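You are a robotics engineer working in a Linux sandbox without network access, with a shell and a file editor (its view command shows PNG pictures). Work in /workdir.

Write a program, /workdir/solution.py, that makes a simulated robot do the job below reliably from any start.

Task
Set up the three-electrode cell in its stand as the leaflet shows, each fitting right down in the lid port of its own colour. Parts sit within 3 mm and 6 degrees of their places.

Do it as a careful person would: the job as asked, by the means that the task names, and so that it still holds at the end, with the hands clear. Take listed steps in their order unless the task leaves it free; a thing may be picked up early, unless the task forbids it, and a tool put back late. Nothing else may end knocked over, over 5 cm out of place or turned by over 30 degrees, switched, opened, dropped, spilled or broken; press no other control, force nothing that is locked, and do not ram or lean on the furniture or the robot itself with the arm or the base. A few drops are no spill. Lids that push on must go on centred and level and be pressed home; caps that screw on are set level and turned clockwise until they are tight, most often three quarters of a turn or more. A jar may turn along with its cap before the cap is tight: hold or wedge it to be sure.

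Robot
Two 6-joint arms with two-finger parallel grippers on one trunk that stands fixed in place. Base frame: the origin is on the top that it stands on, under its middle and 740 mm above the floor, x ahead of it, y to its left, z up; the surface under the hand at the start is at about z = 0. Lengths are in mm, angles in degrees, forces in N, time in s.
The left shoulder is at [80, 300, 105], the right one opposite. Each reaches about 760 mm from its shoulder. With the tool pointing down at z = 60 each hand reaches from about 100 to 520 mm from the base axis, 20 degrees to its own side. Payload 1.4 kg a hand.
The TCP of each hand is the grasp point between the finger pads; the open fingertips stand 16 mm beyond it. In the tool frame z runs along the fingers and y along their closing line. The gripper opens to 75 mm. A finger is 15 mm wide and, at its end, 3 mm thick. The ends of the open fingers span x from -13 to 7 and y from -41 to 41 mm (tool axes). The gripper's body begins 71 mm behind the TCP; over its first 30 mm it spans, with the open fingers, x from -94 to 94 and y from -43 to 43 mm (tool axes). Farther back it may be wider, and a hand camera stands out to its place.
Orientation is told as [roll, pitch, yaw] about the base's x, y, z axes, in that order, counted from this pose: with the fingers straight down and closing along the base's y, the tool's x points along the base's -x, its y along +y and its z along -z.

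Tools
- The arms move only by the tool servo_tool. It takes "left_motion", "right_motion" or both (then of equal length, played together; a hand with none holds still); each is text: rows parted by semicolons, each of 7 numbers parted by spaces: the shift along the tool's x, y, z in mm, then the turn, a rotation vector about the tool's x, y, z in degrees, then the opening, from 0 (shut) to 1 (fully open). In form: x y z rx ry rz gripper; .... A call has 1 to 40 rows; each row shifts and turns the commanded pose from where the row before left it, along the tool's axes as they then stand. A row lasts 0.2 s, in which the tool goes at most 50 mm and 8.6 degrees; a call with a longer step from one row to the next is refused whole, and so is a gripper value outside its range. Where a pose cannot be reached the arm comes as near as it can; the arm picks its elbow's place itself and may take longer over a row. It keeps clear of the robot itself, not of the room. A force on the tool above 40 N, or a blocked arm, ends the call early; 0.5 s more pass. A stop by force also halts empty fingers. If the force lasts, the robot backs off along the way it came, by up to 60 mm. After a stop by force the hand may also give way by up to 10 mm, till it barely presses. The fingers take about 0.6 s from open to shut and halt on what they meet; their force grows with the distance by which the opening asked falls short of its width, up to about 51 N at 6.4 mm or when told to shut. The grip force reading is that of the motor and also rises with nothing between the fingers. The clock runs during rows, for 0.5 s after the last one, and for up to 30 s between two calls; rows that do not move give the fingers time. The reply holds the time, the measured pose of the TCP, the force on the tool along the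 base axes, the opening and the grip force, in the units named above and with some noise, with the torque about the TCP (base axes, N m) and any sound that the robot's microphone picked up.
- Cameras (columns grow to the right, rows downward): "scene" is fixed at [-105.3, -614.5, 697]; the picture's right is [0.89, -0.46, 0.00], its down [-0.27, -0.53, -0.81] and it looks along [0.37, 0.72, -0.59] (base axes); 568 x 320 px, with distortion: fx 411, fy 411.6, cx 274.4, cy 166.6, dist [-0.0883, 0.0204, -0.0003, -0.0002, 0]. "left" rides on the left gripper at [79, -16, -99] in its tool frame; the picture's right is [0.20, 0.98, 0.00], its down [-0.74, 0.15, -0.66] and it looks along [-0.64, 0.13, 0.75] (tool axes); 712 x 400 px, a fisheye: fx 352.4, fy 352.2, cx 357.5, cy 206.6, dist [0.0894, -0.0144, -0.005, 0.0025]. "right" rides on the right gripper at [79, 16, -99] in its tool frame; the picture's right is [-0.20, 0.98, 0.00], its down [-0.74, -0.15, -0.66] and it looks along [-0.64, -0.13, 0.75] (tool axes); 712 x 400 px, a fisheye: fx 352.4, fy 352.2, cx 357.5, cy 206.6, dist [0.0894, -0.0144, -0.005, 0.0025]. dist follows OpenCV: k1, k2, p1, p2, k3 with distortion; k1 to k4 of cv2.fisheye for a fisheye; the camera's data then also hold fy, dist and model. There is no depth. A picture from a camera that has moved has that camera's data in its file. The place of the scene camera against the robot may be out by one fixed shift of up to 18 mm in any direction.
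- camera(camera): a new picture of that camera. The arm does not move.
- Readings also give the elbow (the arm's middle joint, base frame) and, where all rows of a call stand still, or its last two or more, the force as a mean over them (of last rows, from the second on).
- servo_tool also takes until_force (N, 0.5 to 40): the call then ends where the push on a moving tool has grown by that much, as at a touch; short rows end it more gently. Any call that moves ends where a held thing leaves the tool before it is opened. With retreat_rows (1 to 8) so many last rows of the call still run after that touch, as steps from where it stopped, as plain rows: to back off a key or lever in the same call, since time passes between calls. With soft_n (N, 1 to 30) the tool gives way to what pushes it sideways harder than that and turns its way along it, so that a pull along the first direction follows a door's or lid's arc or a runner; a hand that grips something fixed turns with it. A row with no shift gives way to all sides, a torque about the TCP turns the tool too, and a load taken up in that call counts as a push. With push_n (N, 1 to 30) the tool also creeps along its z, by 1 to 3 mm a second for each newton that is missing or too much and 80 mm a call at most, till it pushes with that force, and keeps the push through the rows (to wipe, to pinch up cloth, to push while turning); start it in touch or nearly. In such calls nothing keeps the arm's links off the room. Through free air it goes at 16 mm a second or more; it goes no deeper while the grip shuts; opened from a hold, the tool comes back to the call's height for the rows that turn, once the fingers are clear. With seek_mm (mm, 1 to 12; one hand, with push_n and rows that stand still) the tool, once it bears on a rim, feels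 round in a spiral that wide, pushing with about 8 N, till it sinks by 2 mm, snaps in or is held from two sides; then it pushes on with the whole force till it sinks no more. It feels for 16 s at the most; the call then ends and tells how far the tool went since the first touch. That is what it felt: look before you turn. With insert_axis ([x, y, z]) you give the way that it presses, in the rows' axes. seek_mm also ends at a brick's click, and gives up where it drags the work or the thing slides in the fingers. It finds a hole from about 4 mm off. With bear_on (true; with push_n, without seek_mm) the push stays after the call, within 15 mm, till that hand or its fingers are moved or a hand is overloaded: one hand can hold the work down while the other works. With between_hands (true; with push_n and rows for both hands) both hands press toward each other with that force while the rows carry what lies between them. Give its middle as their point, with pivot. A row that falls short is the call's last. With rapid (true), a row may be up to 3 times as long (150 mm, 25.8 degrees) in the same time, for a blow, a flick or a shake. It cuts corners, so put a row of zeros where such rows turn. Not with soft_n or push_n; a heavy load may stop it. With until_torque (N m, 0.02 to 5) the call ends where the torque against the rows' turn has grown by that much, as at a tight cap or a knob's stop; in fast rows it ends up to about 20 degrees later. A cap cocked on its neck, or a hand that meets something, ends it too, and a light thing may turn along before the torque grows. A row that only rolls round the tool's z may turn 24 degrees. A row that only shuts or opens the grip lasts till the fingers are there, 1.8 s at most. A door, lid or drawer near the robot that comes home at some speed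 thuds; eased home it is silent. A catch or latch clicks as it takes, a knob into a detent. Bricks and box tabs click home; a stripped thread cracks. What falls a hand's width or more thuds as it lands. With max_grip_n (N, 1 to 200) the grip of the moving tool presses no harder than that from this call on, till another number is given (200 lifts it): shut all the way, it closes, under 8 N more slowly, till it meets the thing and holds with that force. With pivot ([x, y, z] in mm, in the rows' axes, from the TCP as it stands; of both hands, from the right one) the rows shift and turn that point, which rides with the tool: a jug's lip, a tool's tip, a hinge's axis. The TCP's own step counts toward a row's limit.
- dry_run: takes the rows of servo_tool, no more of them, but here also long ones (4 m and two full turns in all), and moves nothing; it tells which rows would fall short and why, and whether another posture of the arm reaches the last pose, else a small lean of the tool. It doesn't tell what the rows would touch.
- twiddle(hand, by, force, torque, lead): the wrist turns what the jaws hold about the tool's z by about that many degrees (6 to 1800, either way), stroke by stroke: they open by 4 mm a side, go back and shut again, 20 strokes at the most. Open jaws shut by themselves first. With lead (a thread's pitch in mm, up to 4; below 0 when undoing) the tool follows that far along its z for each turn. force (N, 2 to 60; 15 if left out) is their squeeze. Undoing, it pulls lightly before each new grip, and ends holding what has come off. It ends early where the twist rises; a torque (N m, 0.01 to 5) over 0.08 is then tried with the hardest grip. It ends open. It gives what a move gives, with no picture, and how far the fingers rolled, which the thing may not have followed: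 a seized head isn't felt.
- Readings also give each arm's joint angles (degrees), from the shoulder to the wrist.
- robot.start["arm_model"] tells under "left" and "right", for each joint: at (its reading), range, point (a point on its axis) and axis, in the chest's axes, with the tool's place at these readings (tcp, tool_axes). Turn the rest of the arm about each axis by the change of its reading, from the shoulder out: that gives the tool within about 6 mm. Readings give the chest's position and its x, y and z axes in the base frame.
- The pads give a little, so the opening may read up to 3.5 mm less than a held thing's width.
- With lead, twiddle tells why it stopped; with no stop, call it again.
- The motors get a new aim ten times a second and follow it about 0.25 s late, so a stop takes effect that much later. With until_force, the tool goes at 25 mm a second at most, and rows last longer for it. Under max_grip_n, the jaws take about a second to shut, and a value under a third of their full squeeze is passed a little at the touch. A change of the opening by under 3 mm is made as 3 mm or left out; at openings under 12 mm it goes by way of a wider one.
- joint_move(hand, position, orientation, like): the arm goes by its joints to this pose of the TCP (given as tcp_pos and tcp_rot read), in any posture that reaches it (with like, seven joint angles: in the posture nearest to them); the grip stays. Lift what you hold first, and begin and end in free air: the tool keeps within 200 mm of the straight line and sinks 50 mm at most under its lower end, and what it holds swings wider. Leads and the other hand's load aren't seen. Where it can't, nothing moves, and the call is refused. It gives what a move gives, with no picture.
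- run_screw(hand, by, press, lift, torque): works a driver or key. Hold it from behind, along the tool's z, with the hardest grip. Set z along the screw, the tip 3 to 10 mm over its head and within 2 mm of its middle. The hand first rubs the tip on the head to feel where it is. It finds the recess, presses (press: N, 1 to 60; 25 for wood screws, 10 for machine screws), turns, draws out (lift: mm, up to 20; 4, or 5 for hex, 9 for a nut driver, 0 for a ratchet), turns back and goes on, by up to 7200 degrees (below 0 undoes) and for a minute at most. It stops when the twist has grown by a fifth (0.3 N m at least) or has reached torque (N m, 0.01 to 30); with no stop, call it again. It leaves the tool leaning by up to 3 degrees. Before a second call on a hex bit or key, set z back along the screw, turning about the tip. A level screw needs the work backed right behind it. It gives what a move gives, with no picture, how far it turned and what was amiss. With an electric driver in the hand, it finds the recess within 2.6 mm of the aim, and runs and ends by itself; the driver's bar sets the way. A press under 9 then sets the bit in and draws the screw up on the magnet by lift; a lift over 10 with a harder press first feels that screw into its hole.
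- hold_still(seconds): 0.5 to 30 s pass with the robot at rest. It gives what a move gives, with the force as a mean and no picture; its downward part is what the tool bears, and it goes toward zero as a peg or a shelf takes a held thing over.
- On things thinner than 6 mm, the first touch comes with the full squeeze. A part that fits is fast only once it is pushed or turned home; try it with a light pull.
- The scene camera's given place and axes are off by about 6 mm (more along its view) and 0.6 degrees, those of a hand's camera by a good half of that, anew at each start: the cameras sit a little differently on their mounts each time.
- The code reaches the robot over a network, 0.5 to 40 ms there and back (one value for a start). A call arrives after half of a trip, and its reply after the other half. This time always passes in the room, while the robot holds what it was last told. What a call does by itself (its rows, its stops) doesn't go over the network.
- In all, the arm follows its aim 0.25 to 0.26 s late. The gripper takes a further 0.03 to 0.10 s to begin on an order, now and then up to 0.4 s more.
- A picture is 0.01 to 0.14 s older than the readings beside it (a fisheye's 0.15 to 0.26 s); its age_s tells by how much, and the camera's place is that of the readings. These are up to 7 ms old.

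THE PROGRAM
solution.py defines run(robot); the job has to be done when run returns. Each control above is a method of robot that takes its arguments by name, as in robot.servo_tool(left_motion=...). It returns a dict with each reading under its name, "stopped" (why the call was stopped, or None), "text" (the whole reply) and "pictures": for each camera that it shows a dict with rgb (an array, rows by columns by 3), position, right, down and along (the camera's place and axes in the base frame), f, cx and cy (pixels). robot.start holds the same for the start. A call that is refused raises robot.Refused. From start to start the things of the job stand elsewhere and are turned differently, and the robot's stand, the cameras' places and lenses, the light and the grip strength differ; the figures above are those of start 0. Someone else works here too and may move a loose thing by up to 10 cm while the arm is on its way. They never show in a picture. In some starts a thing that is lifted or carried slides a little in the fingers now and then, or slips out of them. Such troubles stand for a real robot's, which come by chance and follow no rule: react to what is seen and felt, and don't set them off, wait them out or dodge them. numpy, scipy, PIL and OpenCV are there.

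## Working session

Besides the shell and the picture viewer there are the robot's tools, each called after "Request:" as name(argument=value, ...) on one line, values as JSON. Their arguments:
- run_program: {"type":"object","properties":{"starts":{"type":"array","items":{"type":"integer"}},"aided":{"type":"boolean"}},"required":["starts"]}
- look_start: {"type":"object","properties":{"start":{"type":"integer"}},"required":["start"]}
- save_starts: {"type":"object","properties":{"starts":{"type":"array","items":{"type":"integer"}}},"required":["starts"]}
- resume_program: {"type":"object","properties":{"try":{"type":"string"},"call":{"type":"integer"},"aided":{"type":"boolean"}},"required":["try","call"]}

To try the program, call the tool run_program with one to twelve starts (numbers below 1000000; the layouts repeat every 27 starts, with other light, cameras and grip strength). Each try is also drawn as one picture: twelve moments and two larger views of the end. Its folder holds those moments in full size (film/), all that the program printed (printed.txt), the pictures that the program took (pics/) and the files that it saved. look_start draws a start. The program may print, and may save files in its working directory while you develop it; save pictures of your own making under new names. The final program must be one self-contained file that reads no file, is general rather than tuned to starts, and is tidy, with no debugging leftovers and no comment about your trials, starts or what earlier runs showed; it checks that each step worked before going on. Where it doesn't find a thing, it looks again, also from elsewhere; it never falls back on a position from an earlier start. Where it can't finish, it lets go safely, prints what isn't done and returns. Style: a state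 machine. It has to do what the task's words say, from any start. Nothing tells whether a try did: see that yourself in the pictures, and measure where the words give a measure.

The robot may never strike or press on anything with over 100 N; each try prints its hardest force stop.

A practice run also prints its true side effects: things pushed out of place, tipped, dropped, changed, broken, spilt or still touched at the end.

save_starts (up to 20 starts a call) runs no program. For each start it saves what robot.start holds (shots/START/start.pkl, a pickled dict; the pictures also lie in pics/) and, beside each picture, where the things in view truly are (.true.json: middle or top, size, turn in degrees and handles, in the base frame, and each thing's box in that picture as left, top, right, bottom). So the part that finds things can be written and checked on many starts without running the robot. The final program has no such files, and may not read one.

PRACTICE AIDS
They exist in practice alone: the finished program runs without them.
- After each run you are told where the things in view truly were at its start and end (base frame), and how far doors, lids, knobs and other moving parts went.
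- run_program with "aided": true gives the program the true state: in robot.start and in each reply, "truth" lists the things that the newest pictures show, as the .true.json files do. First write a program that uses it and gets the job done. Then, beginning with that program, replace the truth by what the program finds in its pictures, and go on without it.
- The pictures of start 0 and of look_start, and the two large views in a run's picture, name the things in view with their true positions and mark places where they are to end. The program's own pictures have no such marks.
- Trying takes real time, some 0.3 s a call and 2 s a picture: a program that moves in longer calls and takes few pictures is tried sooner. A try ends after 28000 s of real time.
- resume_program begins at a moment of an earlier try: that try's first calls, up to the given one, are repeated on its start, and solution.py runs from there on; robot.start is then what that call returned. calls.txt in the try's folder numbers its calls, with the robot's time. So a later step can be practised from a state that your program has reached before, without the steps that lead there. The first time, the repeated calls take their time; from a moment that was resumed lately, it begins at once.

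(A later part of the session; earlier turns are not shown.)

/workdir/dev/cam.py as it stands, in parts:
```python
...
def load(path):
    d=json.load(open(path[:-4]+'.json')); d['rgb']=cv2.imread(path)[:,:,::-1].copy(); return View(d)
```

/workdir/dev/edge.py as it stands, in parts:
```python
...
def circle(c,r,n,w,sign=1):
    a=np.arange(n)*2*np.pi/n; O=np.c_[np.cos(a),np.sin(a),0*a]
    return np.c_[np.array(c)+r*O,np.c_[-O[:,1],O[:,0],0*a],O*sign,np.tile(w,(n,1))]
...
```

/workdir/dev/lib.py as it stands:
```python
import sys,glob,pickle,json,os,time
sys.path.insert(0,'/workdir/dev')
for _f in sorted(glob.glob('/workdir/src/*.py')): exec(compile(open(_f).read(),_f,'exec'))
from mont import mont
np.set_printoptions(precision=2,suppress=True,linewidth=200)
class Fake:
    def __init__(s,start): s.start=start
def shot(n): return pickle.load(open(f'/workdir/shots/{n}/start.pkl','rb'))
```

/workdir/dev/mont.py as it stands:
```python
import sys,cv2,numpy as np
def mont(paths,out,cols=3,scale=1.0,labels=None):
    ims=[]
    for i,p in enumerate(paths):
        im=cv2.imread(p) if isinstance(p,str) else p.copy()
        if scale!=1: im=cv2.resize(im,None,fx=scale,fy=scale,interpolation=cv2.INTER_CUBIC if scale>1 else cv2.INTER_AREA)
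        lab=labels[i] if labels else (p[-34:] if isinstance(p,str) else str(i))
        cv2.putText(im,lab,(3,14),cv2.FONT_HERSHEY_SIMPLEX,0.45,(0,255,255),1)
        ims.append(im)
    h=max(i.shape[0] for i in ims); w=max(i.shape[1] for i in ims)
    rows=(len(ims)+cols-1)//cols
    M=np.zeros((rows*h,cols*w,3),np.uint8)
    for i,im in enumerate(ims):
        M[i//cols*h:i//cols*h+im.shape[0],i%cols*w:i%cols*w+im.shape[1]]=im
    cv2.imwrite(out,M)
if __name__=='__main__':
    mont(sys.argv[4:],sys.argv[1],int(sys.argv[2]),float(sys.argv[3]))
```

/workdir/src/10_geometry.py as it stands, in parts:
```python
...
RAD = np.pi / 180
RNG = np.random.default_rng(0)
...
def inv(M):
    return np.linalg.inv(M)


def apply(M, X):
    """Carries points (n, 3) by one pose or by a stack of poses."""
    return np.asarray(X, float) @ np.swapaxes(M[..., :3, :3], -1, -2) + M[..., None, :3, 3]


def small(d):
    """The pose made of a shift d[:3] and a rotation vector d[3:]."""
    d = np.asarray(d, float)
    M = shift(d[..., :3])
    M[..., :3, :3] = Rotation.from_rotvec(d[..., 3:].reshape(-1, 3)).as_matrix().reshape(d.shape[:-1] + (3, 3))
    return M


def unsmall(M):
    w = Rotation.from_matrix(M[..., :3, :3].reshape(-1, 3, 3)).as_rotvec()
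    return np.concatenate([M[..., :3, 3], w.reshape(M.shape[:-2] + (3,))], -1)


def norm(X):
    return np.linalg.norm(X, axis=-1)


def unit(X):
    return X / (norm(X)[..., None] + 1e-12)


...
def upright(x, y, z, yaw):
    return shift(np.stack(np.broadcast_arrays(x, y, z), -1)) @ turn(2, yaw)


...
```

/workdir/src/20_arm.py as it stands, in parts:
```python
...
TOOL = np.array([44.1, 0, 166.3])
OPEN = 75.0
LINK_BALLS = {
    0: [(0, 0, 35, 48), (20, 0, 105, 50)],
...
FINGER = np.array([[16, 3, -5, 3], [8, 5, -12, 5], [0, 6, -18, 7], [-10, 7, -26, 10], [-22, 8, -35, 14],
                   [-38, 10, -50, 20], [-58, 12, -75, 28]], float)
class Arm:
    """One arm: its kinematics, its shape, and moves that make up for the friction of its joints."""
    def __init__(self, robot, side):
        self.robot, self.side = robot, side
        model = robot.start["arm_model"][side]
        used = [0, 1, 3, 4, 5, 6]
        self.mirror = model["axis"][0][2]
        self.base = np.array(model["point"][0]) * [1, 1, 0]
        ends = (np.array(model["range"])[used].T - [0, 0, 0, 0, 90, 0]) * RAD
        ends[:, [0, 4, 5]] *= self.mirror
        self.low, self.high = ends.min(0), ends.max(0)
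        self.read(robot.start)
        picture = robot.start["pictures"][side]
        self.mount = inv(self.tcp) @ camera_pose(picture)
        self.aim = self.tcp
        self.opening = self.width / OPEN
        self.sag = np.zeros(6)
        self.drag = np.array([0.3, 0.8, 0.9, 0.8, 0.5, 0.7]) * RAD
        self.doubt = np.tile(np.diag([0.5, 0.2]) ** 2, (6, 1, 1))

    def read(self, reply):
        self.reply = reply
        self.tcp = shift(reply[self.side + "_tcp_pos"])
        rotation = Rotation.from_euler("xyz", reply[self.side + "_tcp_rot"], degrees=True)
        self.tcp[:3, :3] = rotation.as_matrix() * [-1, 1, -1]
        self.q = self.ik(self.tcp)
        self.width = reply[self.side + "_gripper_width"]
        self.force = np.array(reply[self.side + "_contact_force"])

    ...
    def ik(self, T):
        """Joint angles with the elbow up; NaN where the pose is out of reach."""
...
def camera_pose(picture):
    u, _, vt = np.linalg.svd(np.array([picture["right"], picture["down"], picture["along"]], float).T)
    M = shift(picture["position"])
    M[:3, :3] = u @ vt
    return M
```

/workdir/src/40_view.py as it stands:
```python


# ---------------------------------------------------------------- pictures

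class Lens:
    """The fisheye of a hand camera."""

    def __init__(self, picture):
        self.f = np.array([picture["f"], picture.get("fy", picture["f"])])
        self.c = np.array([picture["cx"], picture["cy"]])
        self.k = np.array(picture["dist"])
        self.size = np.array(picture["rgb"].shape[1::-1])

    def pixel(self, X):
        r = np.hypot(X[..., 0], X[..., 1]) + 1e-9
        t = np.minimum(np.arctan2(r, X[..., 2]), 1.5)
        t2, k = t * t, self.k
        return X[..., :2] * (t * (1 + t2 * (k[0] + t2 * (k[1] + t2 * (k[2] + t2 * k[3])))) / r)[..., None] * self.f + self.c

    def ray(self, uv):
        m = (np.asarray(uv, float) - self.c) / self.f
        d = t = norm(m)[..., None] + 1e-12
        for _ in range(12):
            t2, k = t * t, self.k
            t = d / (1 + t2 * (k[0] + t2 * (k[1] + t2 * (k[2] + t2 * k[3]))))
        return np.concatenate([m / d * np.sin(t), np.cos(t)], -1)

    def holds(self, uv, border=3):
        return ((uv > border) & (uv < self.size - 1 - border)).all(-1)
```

View /tmp/m1.png

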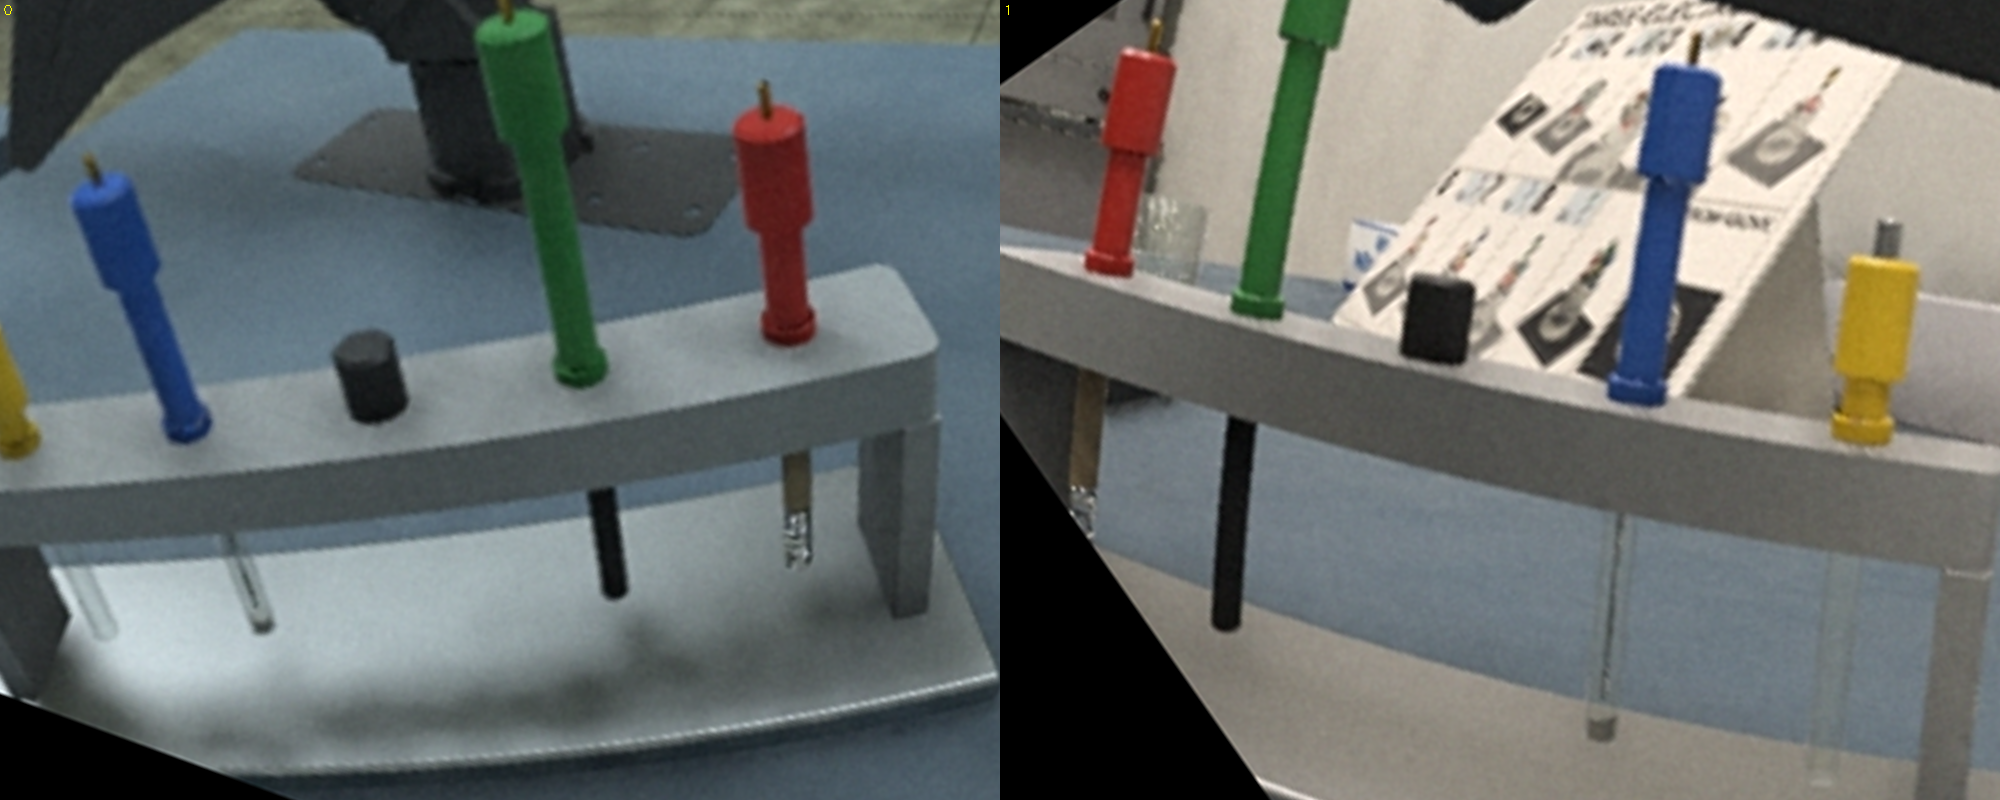

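View /tmp/m2.png

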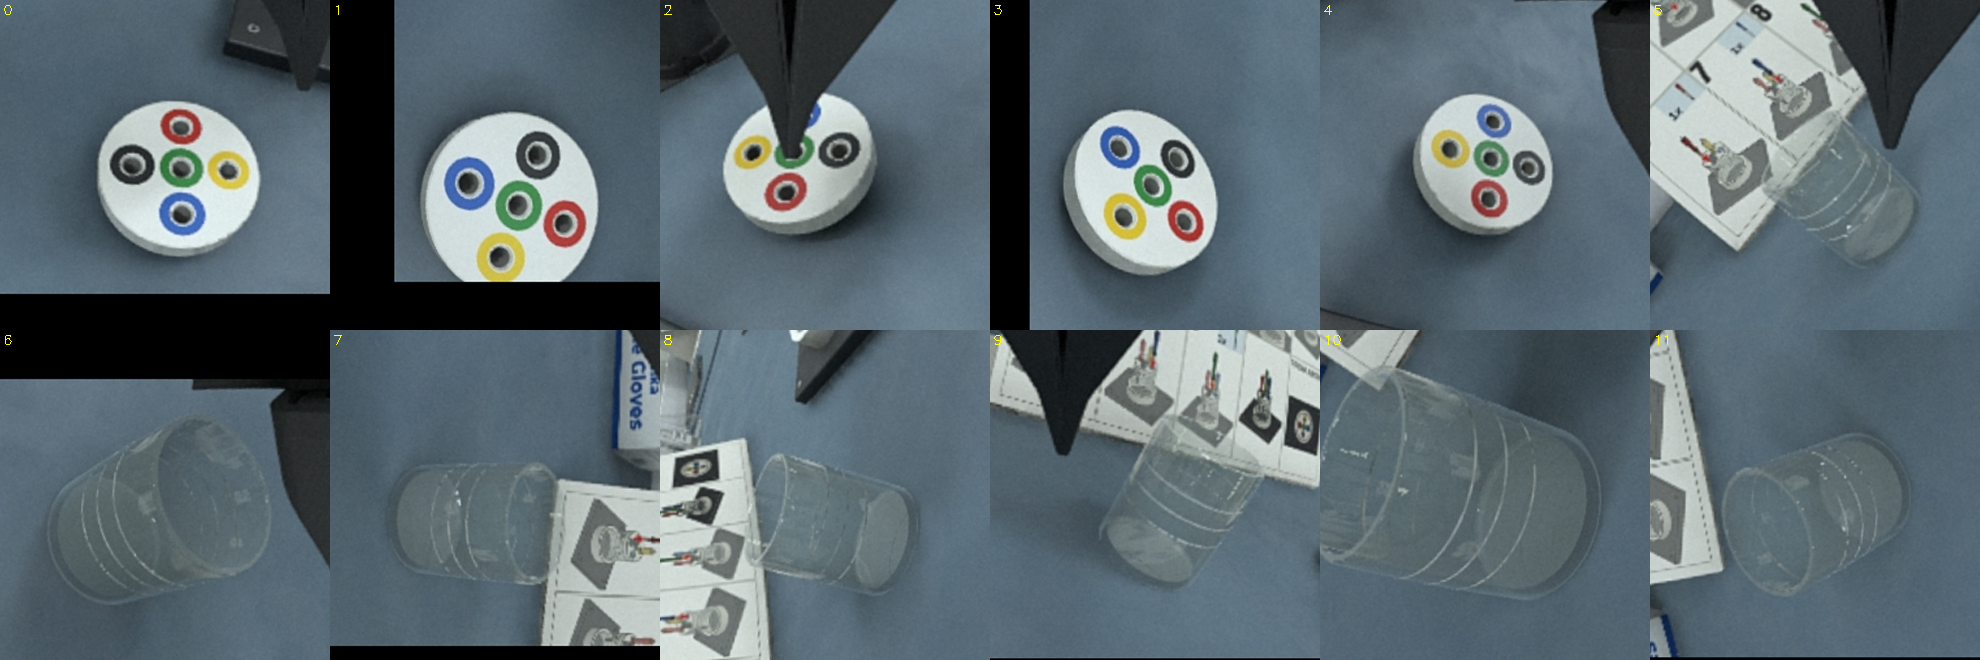

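```bash
cd /workdir; cat > src/45_shapes.py <<'E'


# ---------------------------------------------------------------- what the things look like

# How an edge shows: the mix of red, green and blue that is greater on its inner side.
LIGHT, DARK, RED, GREEN, BLUE, YELLOW, GLASS, LINE, ANY = range(9)
MIX = np.array([[0.33, 0.4, 0.27], [-0.33, -0.4, -0.27], [0.6, -0.5, -0.3], [-0.6, 0.7, -0.5], [-0.7, -0.2, 0.6],
                [0.45, 0.3, -0.75], [0.9, 0.9, -0.8], [0.6, 0.8, 0.5], [0.33, 0.4, 0.27]], np.float32)
UP = np.array([0, 0, 1.0])


class Shape:
    """A thing as edge samples to fit, solids that hide them, and spots of known colour to find it by."""

    def __init__(self):
        self.samples, self.sides, self.tubes, self.boxes = [], [], [], []
        self.spots = []

    def add(self, points, along, out, faces, look, outline):
        """An outline shows where just one of its two faces does, any other edge where both do."""
        n = len(points)
        self.samples.append(np.hstack([np.broadcast_to(v, (n, 3)) for v in (points, along, out, *faces)]
                                      + [np.tile([look, outline], (n, 1))]))

    def ring(self, centre, r, look, n, wall=0, cap=1, outline=False, inward=False):
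        """A level circle between a cap that faces up or down and a wall that faces out, in or (0) is not there."""
        a = (np.arange(n) + 0.3) * 2 * np.pi / n
        out = np.c_[np.cos(a), np.sin(a), 0 * a]
        side = wall * out if wall else cap * UP
        self.add(centre + r * out, np.cross(UP, out), side + cap * UP if outline else -out if inward else out,
                 (side, cap * UP), look, outline)

    def cylinder(self, r, low, high, look, step, rims=(-1, 1), solid=True):
        for cap in rims:
            self.ring([0, 0, high - 0.2 if cap > 0 else low + 0.2], r - 0.2, look, int(np.clip(2 * np.pi * r / step, 10, 72)), 1, cap, True)
        self.sides += [(r, z, look) for z in np.arange(low + 1 + step / 4, high - 1, step)]
        if solid:
            self.tubes.append((r, 0, low, high, look))

    def box(self, low, high, look, step, corner=3):
        low, high = np.array(low, float), np.array(high, float)
        self.boxes.append((low, high))
        for i in range(3):
            e, f, g = np.roll(np.eye(3), -i, 0)
            t = np.arange(low[i] + corner + step / 2, high[i] - corner, step)
            for a, b in ((-1, -1), (-1, 1), (1, -1), (1, 1)):
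                at = (low + high) / 2 * (1 - e) + (high - low) / 2 * (a * f + b * g)
                if i < 2 and len(t):
                    self.add(at + t[:, None] * e, e, a * f + b * g, (a * f, b * g), look, True)

    def edges(self, eye):
        """All samples as (point, tangent, outward, look), and which of them show from eye."""
        E = np.vstack(self.samples)
        sight = unit(eye - E[:, :3])
        one, two = (E[:, 9:12] * sight).sum(1), (E[:, 12:15] * sight).sum(1)
        shows = np.where(E[:, 16] > 0, (one * two < 0) & (np.minimum(abs(one), abs(two)) > 0.03), (one > 0.1) & (two > 0.1))
        E = E[:, np.r_[:9, 15]]
        if self.sides:
            r, z, look = np.array(self.sides * 2).T
            a = np.arctan2(eye[1], eye[0]) + np.repeat([1, -1], len(self.sides)) * np.arccos(np.minimum(r / (norm(eye[:2]) + 1e-6), 1))
            out = np.c_[np.cos(a), np.sin(a), 0 * a]
            E = np.vstack([E, np.c_[r[:, None] * out + z[:, None] * UP, 0 * out + UP, out, look]])
            shows = np.r_[shows, norm(eye[:2]) > r + 2]
        shows &= ~self.hides(E[:, :3], eye, -0.35)
        coloured = (E[:, 9] >= RED) & (E[:, 9] <= YELLOW)
        shows &= ~(coloured & self.hides(E[:, :3], E[:, :3] + 30 * unit(E[:, :3] - eye), -0.35, RED, YELLOW))
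        return E, shows

    def hides(self, points, eye, grow, first=LIGHT, last=ANY):
        """Which points lie behind the solids, grown by so many mm, when seen from eye."""
        d = eye - points + 1e-9
        hidden = np.zeros(len(points), bool)
        for r, bore, low, high, look in self.tubes:
            if first <= look <= last:
                t = np.sort([(low - grow - points[:, 2]) / d[:, 2], (high + grow - points[:, 2]) / d[:, 2]], 0)
                t0, t1 = np.maximum(t[0], 0), np.minimum(t[1], 1)
                nearest = np.clip(-(points[:, :2] * d[:, :2]).sum(1) / (d[:, :2] ** 2).sum(1), t0, t1)
                off = [norm(points[:, :2] + k[:, None] * d[:, :2]) for k in (nearest, t0, t1)]
                hidden |= (t1 > t0) & (off[0] < r + grow) & (np.maximum(off[1], off[2]) > bore - grow * (bore > 0))
        for low, high in self.boxes if first == LIGHT else []:
            t = np.sort([(low - grow - points) / d, (high + grow - points) / d], 0)
            hidden |= np.minimum(t[1].min(1), 1) > np.maximum(t[0].max(1), 0)
        return hidden


SIZES = dict(
    stand=dict(outer=36.9, inner=28.93, foot=15.75, top=35, chamfer=2, length=70.05, width=55.03, edge=14.07, screw=2.88),
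    lid=dict(r=29.5, low=8, top=20, plug=25, port=18, outer=7.5, inner=4.7),
    cell=dict(r=28.5, top=70, floor=3, bore=26, mark=28.6, m1=20, m2=33, m3=46),
    rack=dict(length=115, width=35, base=4, bar=100, half=13, under=64),
    fitting=dict(collar=5, neck=4, head=6, shaft=3, c1=4, h0=18, stop=15, stopr=6, coil=14),
)
PORTS = dict(black=(0, -1), yellow=(0, 1), red=(-1, 0), blue=(1, 0), green=(0, 0))
LOOKS = dict(black=DARK, yellow=YELLOW, red=RED, blue=BLUE, green=GREEN)
HEAD_TOP = dict(black=15, yellow=30, red=44, blue=58, green=72)
SHAFT = dict(black=17, yellow=62, red=62, blue=62, green=62)
SLOTS = dict(red=-80, green=-40, black=0, blue=40, yellow=80)


def stand_shape(g):
    s = Shape()
    s.ring([0, 0, g["top"]], g["outer"], LIGHT, 64, 1, 1, True)
    s.ring([0, 0, g["top"] - g["chamfer"]], g["inner"], LIGHT, 64, -1, 1, True)
    s.ring([0, 0, g["foot"]], g["outer"], LIGHT, 64, 1)
    s.ring([0, 0, g["foot"]], g["inner"], LIGHT, 64, -1, inward=True)
    for x, y in ((1, 1), (1, -1), (-1, 1), (-1, -1)):
        s.ring([58 * x, 43 * y, 16], g["screw"], LIGHT, 8)
    s.box([-g["length"], -g["width"], 0.5], [g["length"], g["width"], g["edge"]], DARK, 6)
    s.tubes.append((g["outer"], g["inner"], g["foot"], g["top"] - g["chamfer"], LIGHT))
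    s.tubes.append((g["outer"], g["inner"] + g["chamfer"], g["foot"], g["top"], LIGHT))
    return s


def lid_shape(g):
    s = Shape()
    s.cylinder(g["r"], g["low"], g["top"], LIGHT, 3)
    s.tubes.append((g["plug"], 0, 0, g["low"], LIGHT))
    for name, at in PORTS.items():
        centre = np.r_[np.multiply(at, g["port"]), g["top"]]
        s.ring(centre, g["outer"], LOOKS[name], 20)
        s.ring(centre, g["inner"], LOOKS[name], 12, inward=True)
    return s


def cell_shape(g):
    s = Shape()
    s.cylinder(g["r"], 0, g["top"], GLASS, 3, solid=False)
    s.ring([0, 0, g["floor"]], g["bore"], GLASS, 48)
    for k in ("m1", "m2", "m3"):
        s.ring([0, 0, g[k]], g["mark"], LINE, 56, 1)
    return s


def rack_shape(g):
    s = Shape()
    s.box([-g["length"], -g["width"], 0], [g["length"], g["width"], g["base"]], ANY, 7)
    s.box([-g["bar"], -g["half"], g["under"]], [g["bar"], g["half"], 78], ANY, 5)
    for end in (-1, 1):
        s.boxes.append((np.array([end * 94 - 6, -13, 0.]), np.array([end * 94 + 6, 13, g["under"]])))
    return s


def fitting_shape(name, g):
    """Its origin is under its collar, where it rests on the rack or the lid."""
    s, top, look = Shape(), HEAD_TOP[name], LOOKS[name]
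    if name == "black":
        s.cylinder(g["stopr"], 0, g["stop"], DARK, 1.5)
        s.cylinder(g["shaft"], -SHAFT[name], 0, DARK, 1.5, (-1,))
        return s
    s.cylinder(g["collar"], 0, g["c1"], look, 1.5, (-1,))
    s.cylinder(g["neck"], g["c1"], top - g["h0"], look, 2, ())
    s.cylinder(g["head"], top - g["h0"], top, look, 1.5)
    if name == "red":
        s.cylinder(g["shaft"], g["coil"] - SHAFT[name], 0, ANY, 2, ())
    else:
        s.cylinder(g["shaft"], -SHAFT[name], 0, DARK if name == "green" else GLASS, 2, (-1,), name == "green")
    return s


SHAPES = dict(stand=stand_shape(SIZES["stand"]), lid=lid_shape(SIZES["lid"]), cell=cell_shape(SIZES["cell"]),
              rack=rack_shape(SIZES["rack"]), **{name: fitting_shape(name, SIZES["fitting"]) for name in PORTS})
E
cat >> src/40_view.py <<'E'


TABLE = np.array([95, 118, 138], np.float32)


class View:
    """A hand camera's picture, its colours set right by the table's, with what the own gripper hides."""

    def __init__(self, picture, arm, eye):
        self.lens, self.arm = Lens(picture), arm
        self.hidden = self.gripper_mask(arm.mount, arm.width)
        rgb = np.asarray(picture["rgb"], np.float32)
        self.rgb = rgb * TABLE / self.table_colour(rgb, eye)
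        self.image = cv2.GaussianBlur(138 * (self.rgb / 138) ** 1.5, (0, 0), 0.6)
        self.slopes = {}

    def gripper_mask(self, mount, width):
        mask = np.zeros(self.lens.size[::-1], np.uint8)
        parts = [[(x, side * (width / 2 + y), z) for z, near, far, thick in FINGER[k:k + 2] for x in (near, far) for y in (0, thick)]
                 for side in (-1, 1) for k in range(len(FINGER) - 1)]
        parts += [[(x, y, z) for x, z in ((-80, -58), (12, -58), (12, -90)) for y in (y0, y0 + 20)] for y0 in range(-70, 70, 20)]
        for part in parts:
            cv2.fillConvexPoly(mask, cv2.convexHull(self.lens.pixel(apply(inv(mount), part)).astype(np.int32)), 1)
        return cv2.dilate(mask, np.ones((self.grow, self.grow), np.uint8)) > 0

    grow = 9

    def table_colour(self, rgb, eye):
        """The commonest bluish colour among the pixels that look onto the table."""
        uv = np.mgrid[4:self.lens.size[0]:8, 4:self.lens.size[1]:8].reshape(2, -1).T
        rays = self.lens.ray(uv) @ eye[:3, :3].T
        foot = eye[:3, 3] - rays * (eye[2, 3] / np.minimum(rays[:, 2:], -1e-3))
        on = (foot[:, 0] > 0) & (foot[:, 0] < 650) & (np.abs(foot[:, 1]) < 700) & ~self.hidden[uv[:, 1], uv[:, 0]]
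        colours = rgb[uv[on, 1], uv[on, 0]] + 1
        blue = np.log(colours[:, 2] / colours[:, 0])
        colours = colours[(colours[:, 1] > 35) & (blue < 0.8)]
        if len(colours) < 100:
            return TABLE
        blue = np.log(colours[:, 2] / colours[:, 0])
        return np.median(colours[blue > np.percentile(blue, 85) - 0.1], 0)

    def usable(self, uv):
        ok = self.lens.holds(uv)
        k = np.clip(np.rint(uv).astype(int), 0, self.lens.size - 1)
        return ok & ~self.hidden[k[..., 1], k[..., 0]]

    def slope(self, blur):
        """The colour gradients, along columns and rows, of the picture blurred by so many pixels."""
        if blur not in self.slopes:
            soft = cv2.GaussianBlur(self.rgb, (0, 0), blur)
            slopes = np.stack([cv2.Sobel(soft, cv2.CV_32F, 1 - k, k, scale=blur * 2.5 / 8) for k in (0, 1)], 2)
            slopes[self.hidden] = 0
            slopes[[0, -1]] = slopes[:, [0, -1]] = 0
            self.slopes[blur] = slopes
        return self.slopes[blur]
E
cat > src/50_fit.py <<'E'


# ---------------------------------------------------------------- fitting a shape to a picture

def trace(view, M, E):
    """Edge samples in the picture: pixels, outward normals, and how the pixels move with a small pose after M."""
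    X = apply(M, E[:, :3])
    uv = view.lens.pixel(X)
    J = np.stack([(view.lens.pixel(X + 0.01 * axis) - uv) / 0.01 for axis in M[:3, :3].T], -1)
    along, out = (np.einsum("nij,nj->ni", J, E[:, k:k + 3]) for k in (3, 6))
    normal = unit(along[:, ::-1] * [1, -1])
    normal *= np.where((normal * out).sum(1) < 0, -1, 1)[:, None]
    return uv, normal, np.concatenate([J, np.cross(E[:, None, :3], J)], -1)


def find_edges(view, uv, normal, looks, reach):
    """Along each normal, the offset and strength of the likeliest edge within reach pixels."""
    s = np.arange(-np.ceil(reach.max()) - 2, np.ceil(reach.max()) + 2.1, 0.5)
    along = normal[:, ::-1] * [1, -1]
    cut = 0
    for k in (-1.4, 0, 1.4):
        at = (uv[:, None] + s[:, None] * normal[:, None] + k * along[:, None]).astype(np.float32)
        cut = cut + cv2.remap(view.image, at[..., 0], at[..., 1], cv2.INTER_CUBIC, borderMode=cv2.BORDER_REPLICATE) / 3
    level = np.einsum("nsc,nc->ns", cut, MIX[looks])
    strength = np.where((looks == LINE)[:, None], level[:, 3:-3] - (level[:, :-6] + level[:, 6:]) / 2, level[:, 2:-4] - level[:, 4:-2])
    strength = np.where((looks == ANY)[:, None], norm(cut[:, 2:-4] - cut[:, 4:-2]) / 1.7, strength)
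    before, here, after = strength[:, :-2], strength[:, 1:-1], strength[:, 2:]
    s = s[4:-4] / reach[:, None]
    merit = np.where((here >= before) & (here > after) & (np.abs(s) <= 1), np.minimum(here, 25) * np.exp(-s * s), 0)
    at = np.arange(len(uv)), merit.argmax(1)
    a, b, c = before[at], here[at], after[at]
    return s[at] * reach + 0.25 * (a - c) / np.minimum(a - 2 * b + c, -1e-6), np.where(merit[at] > 0, b, 0)


def root(S):
    values, vectors = np.linalg.eigh((S + S.T) / 2)
    return vectors * np.sqrt(np.maximum(values, 1e-14))


def rough_fit(view, M, E, spread):
    """The small pose after M, within the covariance spread, that best lays the samples on edges of their look."""
    E = E[E[:, 9] != LINE]
    E = E[::len(E) // 120 + 1]
    uv, normal, J = trace(view, M, E)
    L, looks = root(spread), E[:, 9].astype(int)
    moves = (J @ L).reshape(-1, 6) / np.sqrt(len(E))
    _, sizes, ways = np.linalg.svd(moves, full_matrices=False)
    weight = (normal[:, :, None] * -MIX[looks][:, None]).reshape(-1, 6).astype(np.float32)
    typical = np.where(looks == GLASS, 8, 25)
    best, width = np.zeros((1, 6)), np.full(6, 1.3)
    for blur in (6, 3, 3, 1.5, 1.5, 1):
        if blur > 1.5 and sizes[0] * width[0] < blur:
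            continue
        n = 2500 if len(best) == 1 and sizes[0] > 4 else 700
        z = np.vstack([best, best[RNG.integers(0, len(best), n)] + RNG.normal(0, 1, (n, 6)) * width @ ways])
        at = np.clip(np.rint(uv + np.einsum("nij,kj->kni", J @ L, z)).astype(int), 0, view.lens.size - 1)
        slope = np.einsum("kni,ni->kn", view.slope(blur).reshape(-1, 6)[at[..., 1] * view.lens.size[0] + at[..., 0]], weight)
        score = np.tanh(np.where(looks == ANY, np.abs(slope), slope) / typical).mean(1) - 0.004 * (z * z).sum(1)
        best = z[np.argsort(-score)[:12]]
        width = np.minimum(0.6, 0.45 * blur / (sizes + 1e-9))
    return L @ best[0]


class Fit:
    """A shape's pose in the camera's frame, fitted to the edges from a guess with the covariance spread.

    support is the share of the samples in sight that lie on an edge; information and pull give the cost
    of a further small pose d as d.information.d / 2 - pull.d, from the edges alone.
    """

    def __init__(self, view, shape, guess, spread, in_sight):
        self.M, self.support, self.count = guess, 0.0, 0
        E = self.samples(view, shape, in_sight)
        if len(E) < 12:
            return
        d = rough_fit(view, guess, E, spread)
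        prior = np.linalg.inv(spread + np.diag([1e-4] * 3 + [1e-9] * 3))
        for reach in (4, 3, 2.5, 2, 1.5):
            self.M = guess @ small(d)
            if reach in (4, 2.5):
                E = self.samples(view, shape, in_sight)
            if len(E) < 12:
                return
            uv, normal, J = trace(view, self.M, E)
            looks = E[:, 9].astype(int)
            offset, strength = find_edges(view, uv, normal, looks, np.full(len(E), reach))
            J, step = np.einsum("ni,nij->nj", normal, J), np.zeros(6)
            variance = 0.25 ** 2 + (2.0 / (strength + 1e-3)) ** 2
            for _ in range(3):
                miss = offset - J @ step
                weight = (strength > 2) / variance / (1 + miss ** 2 / (variance + (0.25 * reach) ** 2)) ** 2
                weight *= min(1, 50 / len(E))
                self.information = J.T @ (J * weight[:, None])
                step += np.linalg.solve(self.information + prior, J.T @ (weight * miss) - prior @ (d + step))
            d = unsmall(small(d) @ small(step))
        self.M, self.count, miss = guess @ small(d), len(E), offset - J @ step
        self.pull = J.T @ (weight * miss)
        self.good = (np.abs(miss) < 0.9) & (strength > np.where((looks == GLASS) | (looks == LINE), 3, 6))
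        self.support = self.good.mean()
        self.surprise = d @ prior @ d
        self.E, self.found, self.normal, self.weight, self.miss, self.strength = E, uv + offset[:, None] * normal, normal, weight, miss, strength

    def samples(self, view, shape, in_sight):
        E, shows = shape.edges(inv(self.M)[:3, 3])
        X = apply(self.M, E[:, :3])
        shows &= view.usable(view.lens.pixel(X))
        shows[shows] = in_sight(X[shows])
        self.index = np.flatnonzero(shows)
        return E[shows]
E
python3 - <<'E'
import re
p='/workdir/src/20_arm.py'; s=open(p).read()
s=s.replace('''        picture = robot.start["pictures"][side]
        self.mount = inv(self.tcp) @ camera_pose(picture)
''','''        self.mount = inv(self.tcp) @ camera_pose(robot.start["pictures"][side])
''')
s=s.replace('''        self.q = self.ik(self.tcp)
''','''        joints = (np.array(reply[self.side + "_joint angles"])[USED] - [0, 0, 0, 0, 90, 0]) * RAD
        joints[[0, 4, 5]] *= self.mirror
        solved = self.ik(self.tcp)
        self.q = solved if np.abs(solved - joints).max() < RAD else joints
''')
s=s.replace("        used = [0, 1, 3, 4, 5, 6]\n","").replace('[used].T','[USED].T').replace("OPEN = 75.0\n","USED = [0, 1, 3, 4, 5, 6]\nOPEN = 75.0\n")
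open(p,'w').write(s)
E
cat > dev/ana.py <<'E'
from lib import *
NAMES={'cell stand':'stand','cell lid':'lid','glass cell':'cell','electrode holder':'rack','port stopper':'black','gas tube':'yellow','counter electrode':'red','reference electrode':'blue','working electrode':'green'}
def tpose(t): return upright(t['centre'][0],t['centre'][1],0,t['yaw']*RAD)
def draw(v,M,E,good=None,s=2):
    im=cv2.resize(v.rgb.clip(0,255).astype(np.uint8)[:,:,::-1],None,fx=s,fy=s,interpolation=cv2.INTER_CUBIC)
    for k,p in enumerate(v.lens.pixel(apply(M,E[:,:3]))): cv2.circle(im,tuple(((p*s+(s-1)/2)*16).astype(int)),18,(0,255,0) if good is not None and good[k] else (255,0,255),-1,cv2.LINE_AA,4)
    return im
def crop(v,im,M,c,w,h,s):
    return cv2.getRectSubPix(im,(w,h),tuple((v.lens.pixel(apply(M,[c]))[0]*s).astype(float)))[::-1,::-1].copy()
def loadrun(run):
    start,log,T=pickle.load(open(f'/workdir/runs/{run}/log.pkl','rb'))
    A={s:Arm(Fake(start),s) for s in ('left','right')}; V=[]
    for e in log:
        a=A[e['side']]; a.read(e['reply']); C=a.tcp@a.mount; v=View(e['pic'],a,C); v.C=C; v.q=a.q.copy(); v.tcp=a.tcp; v.side=e['side']; v.tag=e['tag']; v.width=a.width; v.aim=e['aim']; v.sag=e['sag']; V.append(v)
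    T0={NAMES[t['name']]:t for t in start['truth'] if t['name'] in NAMES}; T1={NAMES[n]:t for n,t in T.items() if n in NAMES}
    return A,V,{**T1,**T0},T1
def camspread(M,mm,deg):
    H=np.array([unsmall(inv(M)@small(1e-4*e)@M)/1e-4 for e in np.eye(6)]).T
    return H@np.diag([mm**2]*3+[(deg*RAD)**2]*3)@H.T
anyw=lambda X:np.ones(len(X),bool)
if __name__=='__main__':
  for run in sys.argv[1:]:
    A,V,T0,T1=loadrun(run); out=[]; ims=[]; t0=time.time()
    for k,v in enumerate(V):
        best=None
        for w,T in enumerate((T0,T1) if T0['stand']['centre']!=T1['stand']['centre'] else (T0,)):
            M=inv(v.C)@tpose(T['stand'])
            if not v.usable(v.lens.pixel(M[:3,3])): continue
            F=Fit(v,SHAPES['stand'],M,camspread(M,6,2.5),anyw)
            if F.count: F=Fit(v,SHAPES['stand'],F.M,camspread(M,3,1),anyw)
            if F.count and (best is None or F.support>best[0].support): best=(F,w)
        if best:
            F,w=best; print('%d:%.2f/%d'%(k,F.support,F.count),end=' ')
            if F.support>0.6: out.append(dict(k=k,side=v.side,q=v.q,M=F.M,L=F.information,w=w,tcp=v.tcp,aim=v.aim,sag=v.sag,E=F.E,found=F.found,normal=F.normal,weight=F.weight))
            if k%5==0: ims.append(crop(v,draw(v,F.M,F.E,F.good,1),F.M,[0,0,20],320,320,1))
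    print(time.time()-t0); pickle.dump((out,T0,T1,{s:(A[s].base,A[s].mount) for s in A}),open(f'/tmp/{run}.pkl','wb')); mont(ims[:12],'/tmp/m1.png',6)
E
cd dev; python3 ana.py 009_start13 009_start18 009_start20
```

```text
6:0.84/190 7:0.90/226 8:0.92/188 9:0.83/219 10:0.87/166 11:0.95/173 12:0.98/190 13:0.87/151 14:0.98/190 16:0.84/108 17:0.82/196 18:0.81/218 19:0.99/162 20:0.81/217 22:0.95/178 24:0.85/213 25:0.82/173 26:0.94/211 27:0.52/165 28:0.90/208 29:0.75/168 30:0.81/132 31:0.93/156 32:0.81/221 33:0.90/122 34:0.91/128 35:0.90/122 36:0.89/112 37:0.89/103 38:0.85/136 39:0.81/121 40:0.80/122 41:0.85/118 42:0.91/109 43:0.90/105 44:1.00/70 45:1.00/65 46:0.99/70 47:0.98/65 48:0.99/69 49:0.91/157 59:0.69/172 60:0.90/224 61:0.73/176 63:0.88/204 64:0.74/170 67:0.77/168 68:0.80/205 69:0.93/205 70:0.91/228 71:0.82/228 72:0.93/175 73:0.81/175 74:0.65/189 77:0.86/227 78:0.91/217 82:0.88/227 8.396435022354126
6:0.72/174 8:0.86/200 9:0.05/123 10:0.87/199 11:0.89/219 12:0.71/90 13:0.97/186 14:0.89/222 15:0.87/228 16:0.83/178 17:0.88/117 18:0.92/195 19:0.84/179 20:0.73/162 21:0.85/164 22:0.83/186 23:0.86/181 24:0.74/192 25:0.76/194 26:0.89/213 27:0.89/214 28:0.88/225 29:1.00/175 30:0.92/177 31:1.00/113 32:0.98/171 33:0.91/116 35:0.83/192 36:0.87/168 37:0.91/205 38:0.97/195 39:0.97/212 40:0.84/133 41:0.89/226 42:0.90/170 43:0.89/169 44:0.95/58 45:0.81/218 46:0.86/206 47:0.87/178 48:0.96/222 49:0.91/228 50:0.89/203 51:0.11/96 52:0.80/194 53:0.12/188 54:0.82/204 55:0.83/211 56:0.66/123 57:0.81/172 58:0.74/143 59:0.94/151 60:0.75/195 61:0.80/176 64:0.71/115 65:0.82/138 71:0.71/98 80:0.68/139 81:0.02/128 82:0.79/107 84:0.76/21 85:0.78/138 87:0.80/202 12.35504150390625
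7:0.95/160 9:0.96/180 10:0.99/201 11:0.82/128 12:0.87/198 13:0.98/197 14:0.97/192 15:0.82/163 16:0.80/167 17:0.99/124 18:0.94/178 20:0.73/173 22:0.69/168 23:0.75/215 24:0.81/221 25:0.86/214 26:0.87/212 27:0.91/230 28:0.82/208 29:0.80/168 31:0.90/224 32:0.77/127 33:0.93/208 34:0.86/140 35:0.90/202 36:0.97/200 38:0.88/143 39:0.91/152 40:0.88/203 41:0.89/190 49:0.58/76 53:0.78/116 70:0.80/219 73:0.86/169 74:0.82/170 75:0.90/157 76:0.84/180 77:0.88/97 78:0.89/217 79:0.80/168 80:0.81/223 81:0.84/177 82:0.77/178 83:0.87/198 84:0.87/203 86:0.91/226 87:0.87/221 88:0.80/217 89:0.77/178 90:0.55/53 91:0.74/168 5.490210056304932
```

View /tmp/m1.png

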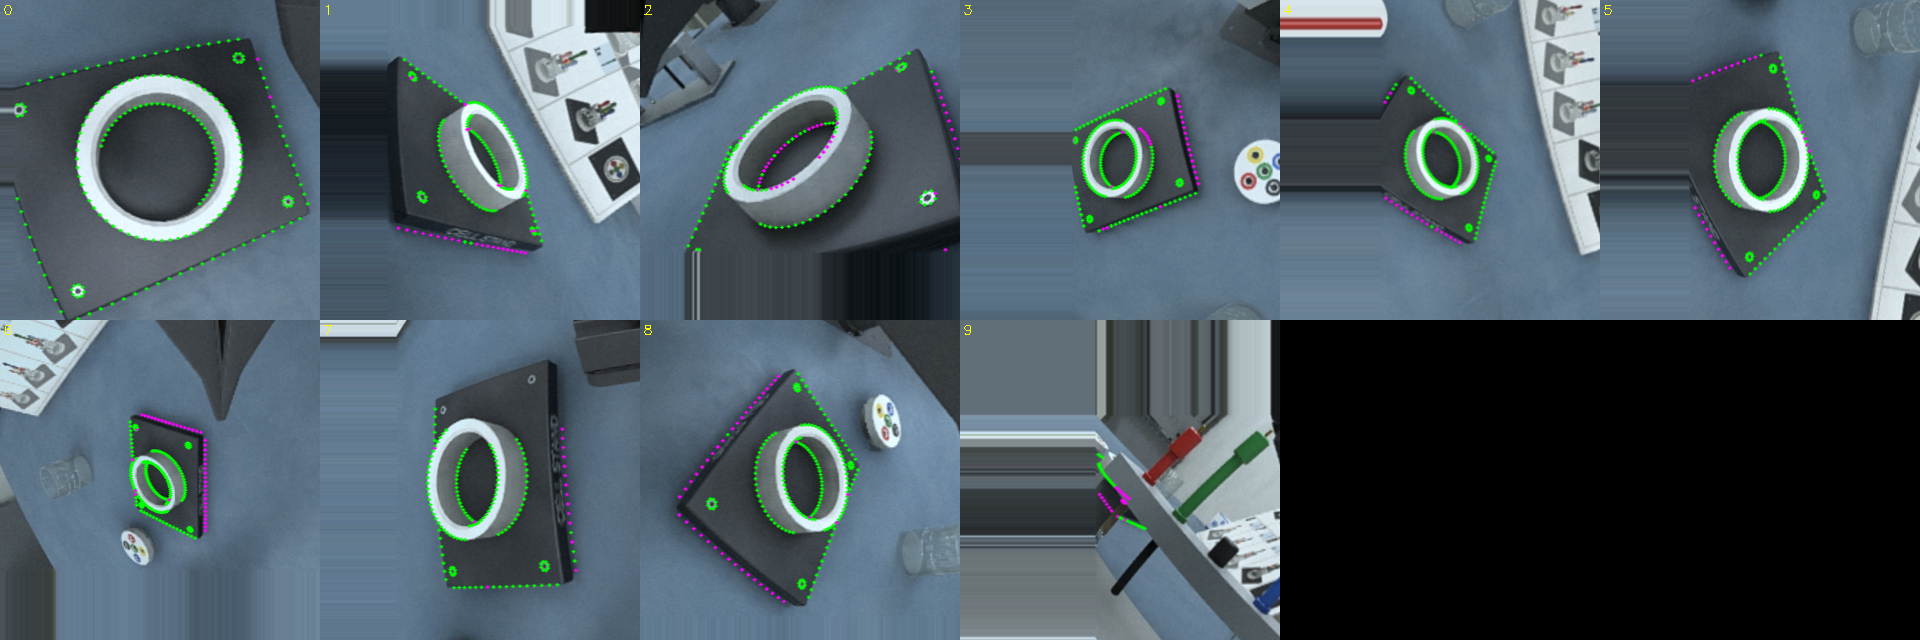

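```bash
cd /workdir; python3 - <<'E'
p='src/45_shapes.py'; s=open(p).read()
s=s.replace('-g["width"], 0.5]','-g["width"], g["under"]]').replace('screw=2.88)','screw=2.88, under=3, sz=16)').replace('43 * y, 16]','43 * y, g["sz"]]')
s=s.replace('''        self.sides += [(r, z, look) for z in np.arange(low + 1 + step / 4, high - 1, step)]''','''        self.sides += [(r, z, look) for z in np.linspace(low + 1.5, high - 1.5, int((high - low) / step + 0.01))]''')
s=s.replace('t = np.arange(low[i] + corner + step / 2, high[i] - corner, step)','t = np.linspace(low[i] + corner, high[i] - corner, int((high[i] - low[i]) / step + 0.01))')
open(p,'w').write(s)
E
cat > dev/refine.py <<'E'
from ana import *
def refine(obs,make,g,keys,iters=4,minsup=0.5,spread=None):
    """obs: list of [view, M]"""
    g=dict(g)
    for it in range(iters):
        A=np.zeros((len(keys),)*2); b=np.zeros(len(keys)); rr=[]; sup=[]
        S0=make(g); Sk=[make({**g,k:g[k]+1e-3}) for k in keys]
        for o in obs:
            v=o[0]; sp=spread if spread is not None else camspread(o[1],1,0.4); F=Fit(v,S0,o[1],sp,anyw)
            if F.support<minsup: continue
            if spread is None: o[1]=F.M
            eye=inv(F.M)[:3,3]
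            res=lambda S:((v.lens.pixel(apply(F.M,S.edges(eye)[0][F.index,:3]))-F.found)*F.normal).sum(1)
            r=res(S0); Jg=np.array([(res(S)-r)/1e-3 for S in Sk]).T; w=F.weight
            _,n,J=trace(v,F.M,F.E); Jp=np.einsum('ni,nij->nj',F.normal,J)
            Hi=np.linalg.inv(Jp.T@(Jp*w[:,None])+np.linalg.inv(sp*(25 if spread is None else 1))); Jr=Jg-Jp@Hi@(Jp.T@(Jg*w[:,None]))
            A+=Jg.T@(Jr*w[:,None]); b+=Jr.T@(w*r); rr.append(np.median(np.abs(r))); sup.append(F.support)
        d=-np.linalg.solve(A+1*np.eye(len(keys)),b)
        for k,x in zip(keys,d): g[k]+=x
        if it in (0,iters-1): print(len(rr),'res %.3f sup %.2f'%(np.mean(rr),np.mean(sup)),{k:round(float(g[k]),2) for k in keys})
    print('sd',np.sqrt(np.diag(np.linalg.inv(A+1e-3*np.eye(len(keys))))))
    return g
if __name__=='__main__':
    obs=[]
    for run in ('009_start13','009_start18','009_start20'):
        A,V,T0,T1=loadrun(run); out=pickle.load(open(f'/tmp/{run}.pkl','rb'))[0]
        obs+=[[V[o['k']],o['M']] for o in out[::2] if len(o['E'])>150]
        del V
    refine(obs,stand_shape,SIZES['stand'],['outer','inner','foot','chamfer','length','width','edge','screw','under','sz'],5)
E
cd dev; python3 refine.py
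```

```text
67 res 0.154 sup 0.89 {'outer': 36.87, 'inner': 28.98, 'foot': 15.6, 'chamfer': 1.77, 'length': 69.93, 'width': 54.93, 'edge': 14.2, 'screw': 2.87, 'under': 3.32, 'sz': 15.9}
67 res 0.126 sup 0.92 {'outer': 36.84, 'inner': 29.0, 'foot': 15.52, 'chamfer': 1.65, 'length': 69.82, 'width': 54.81, 'edge': 14.31, 'screw': 2.86, 'under': 3.99, 'sz': 15.77}
sd [0.02 0.02 0.03 0.04 0.03 0.03 0.04 0.01 0.06 0.03]
```

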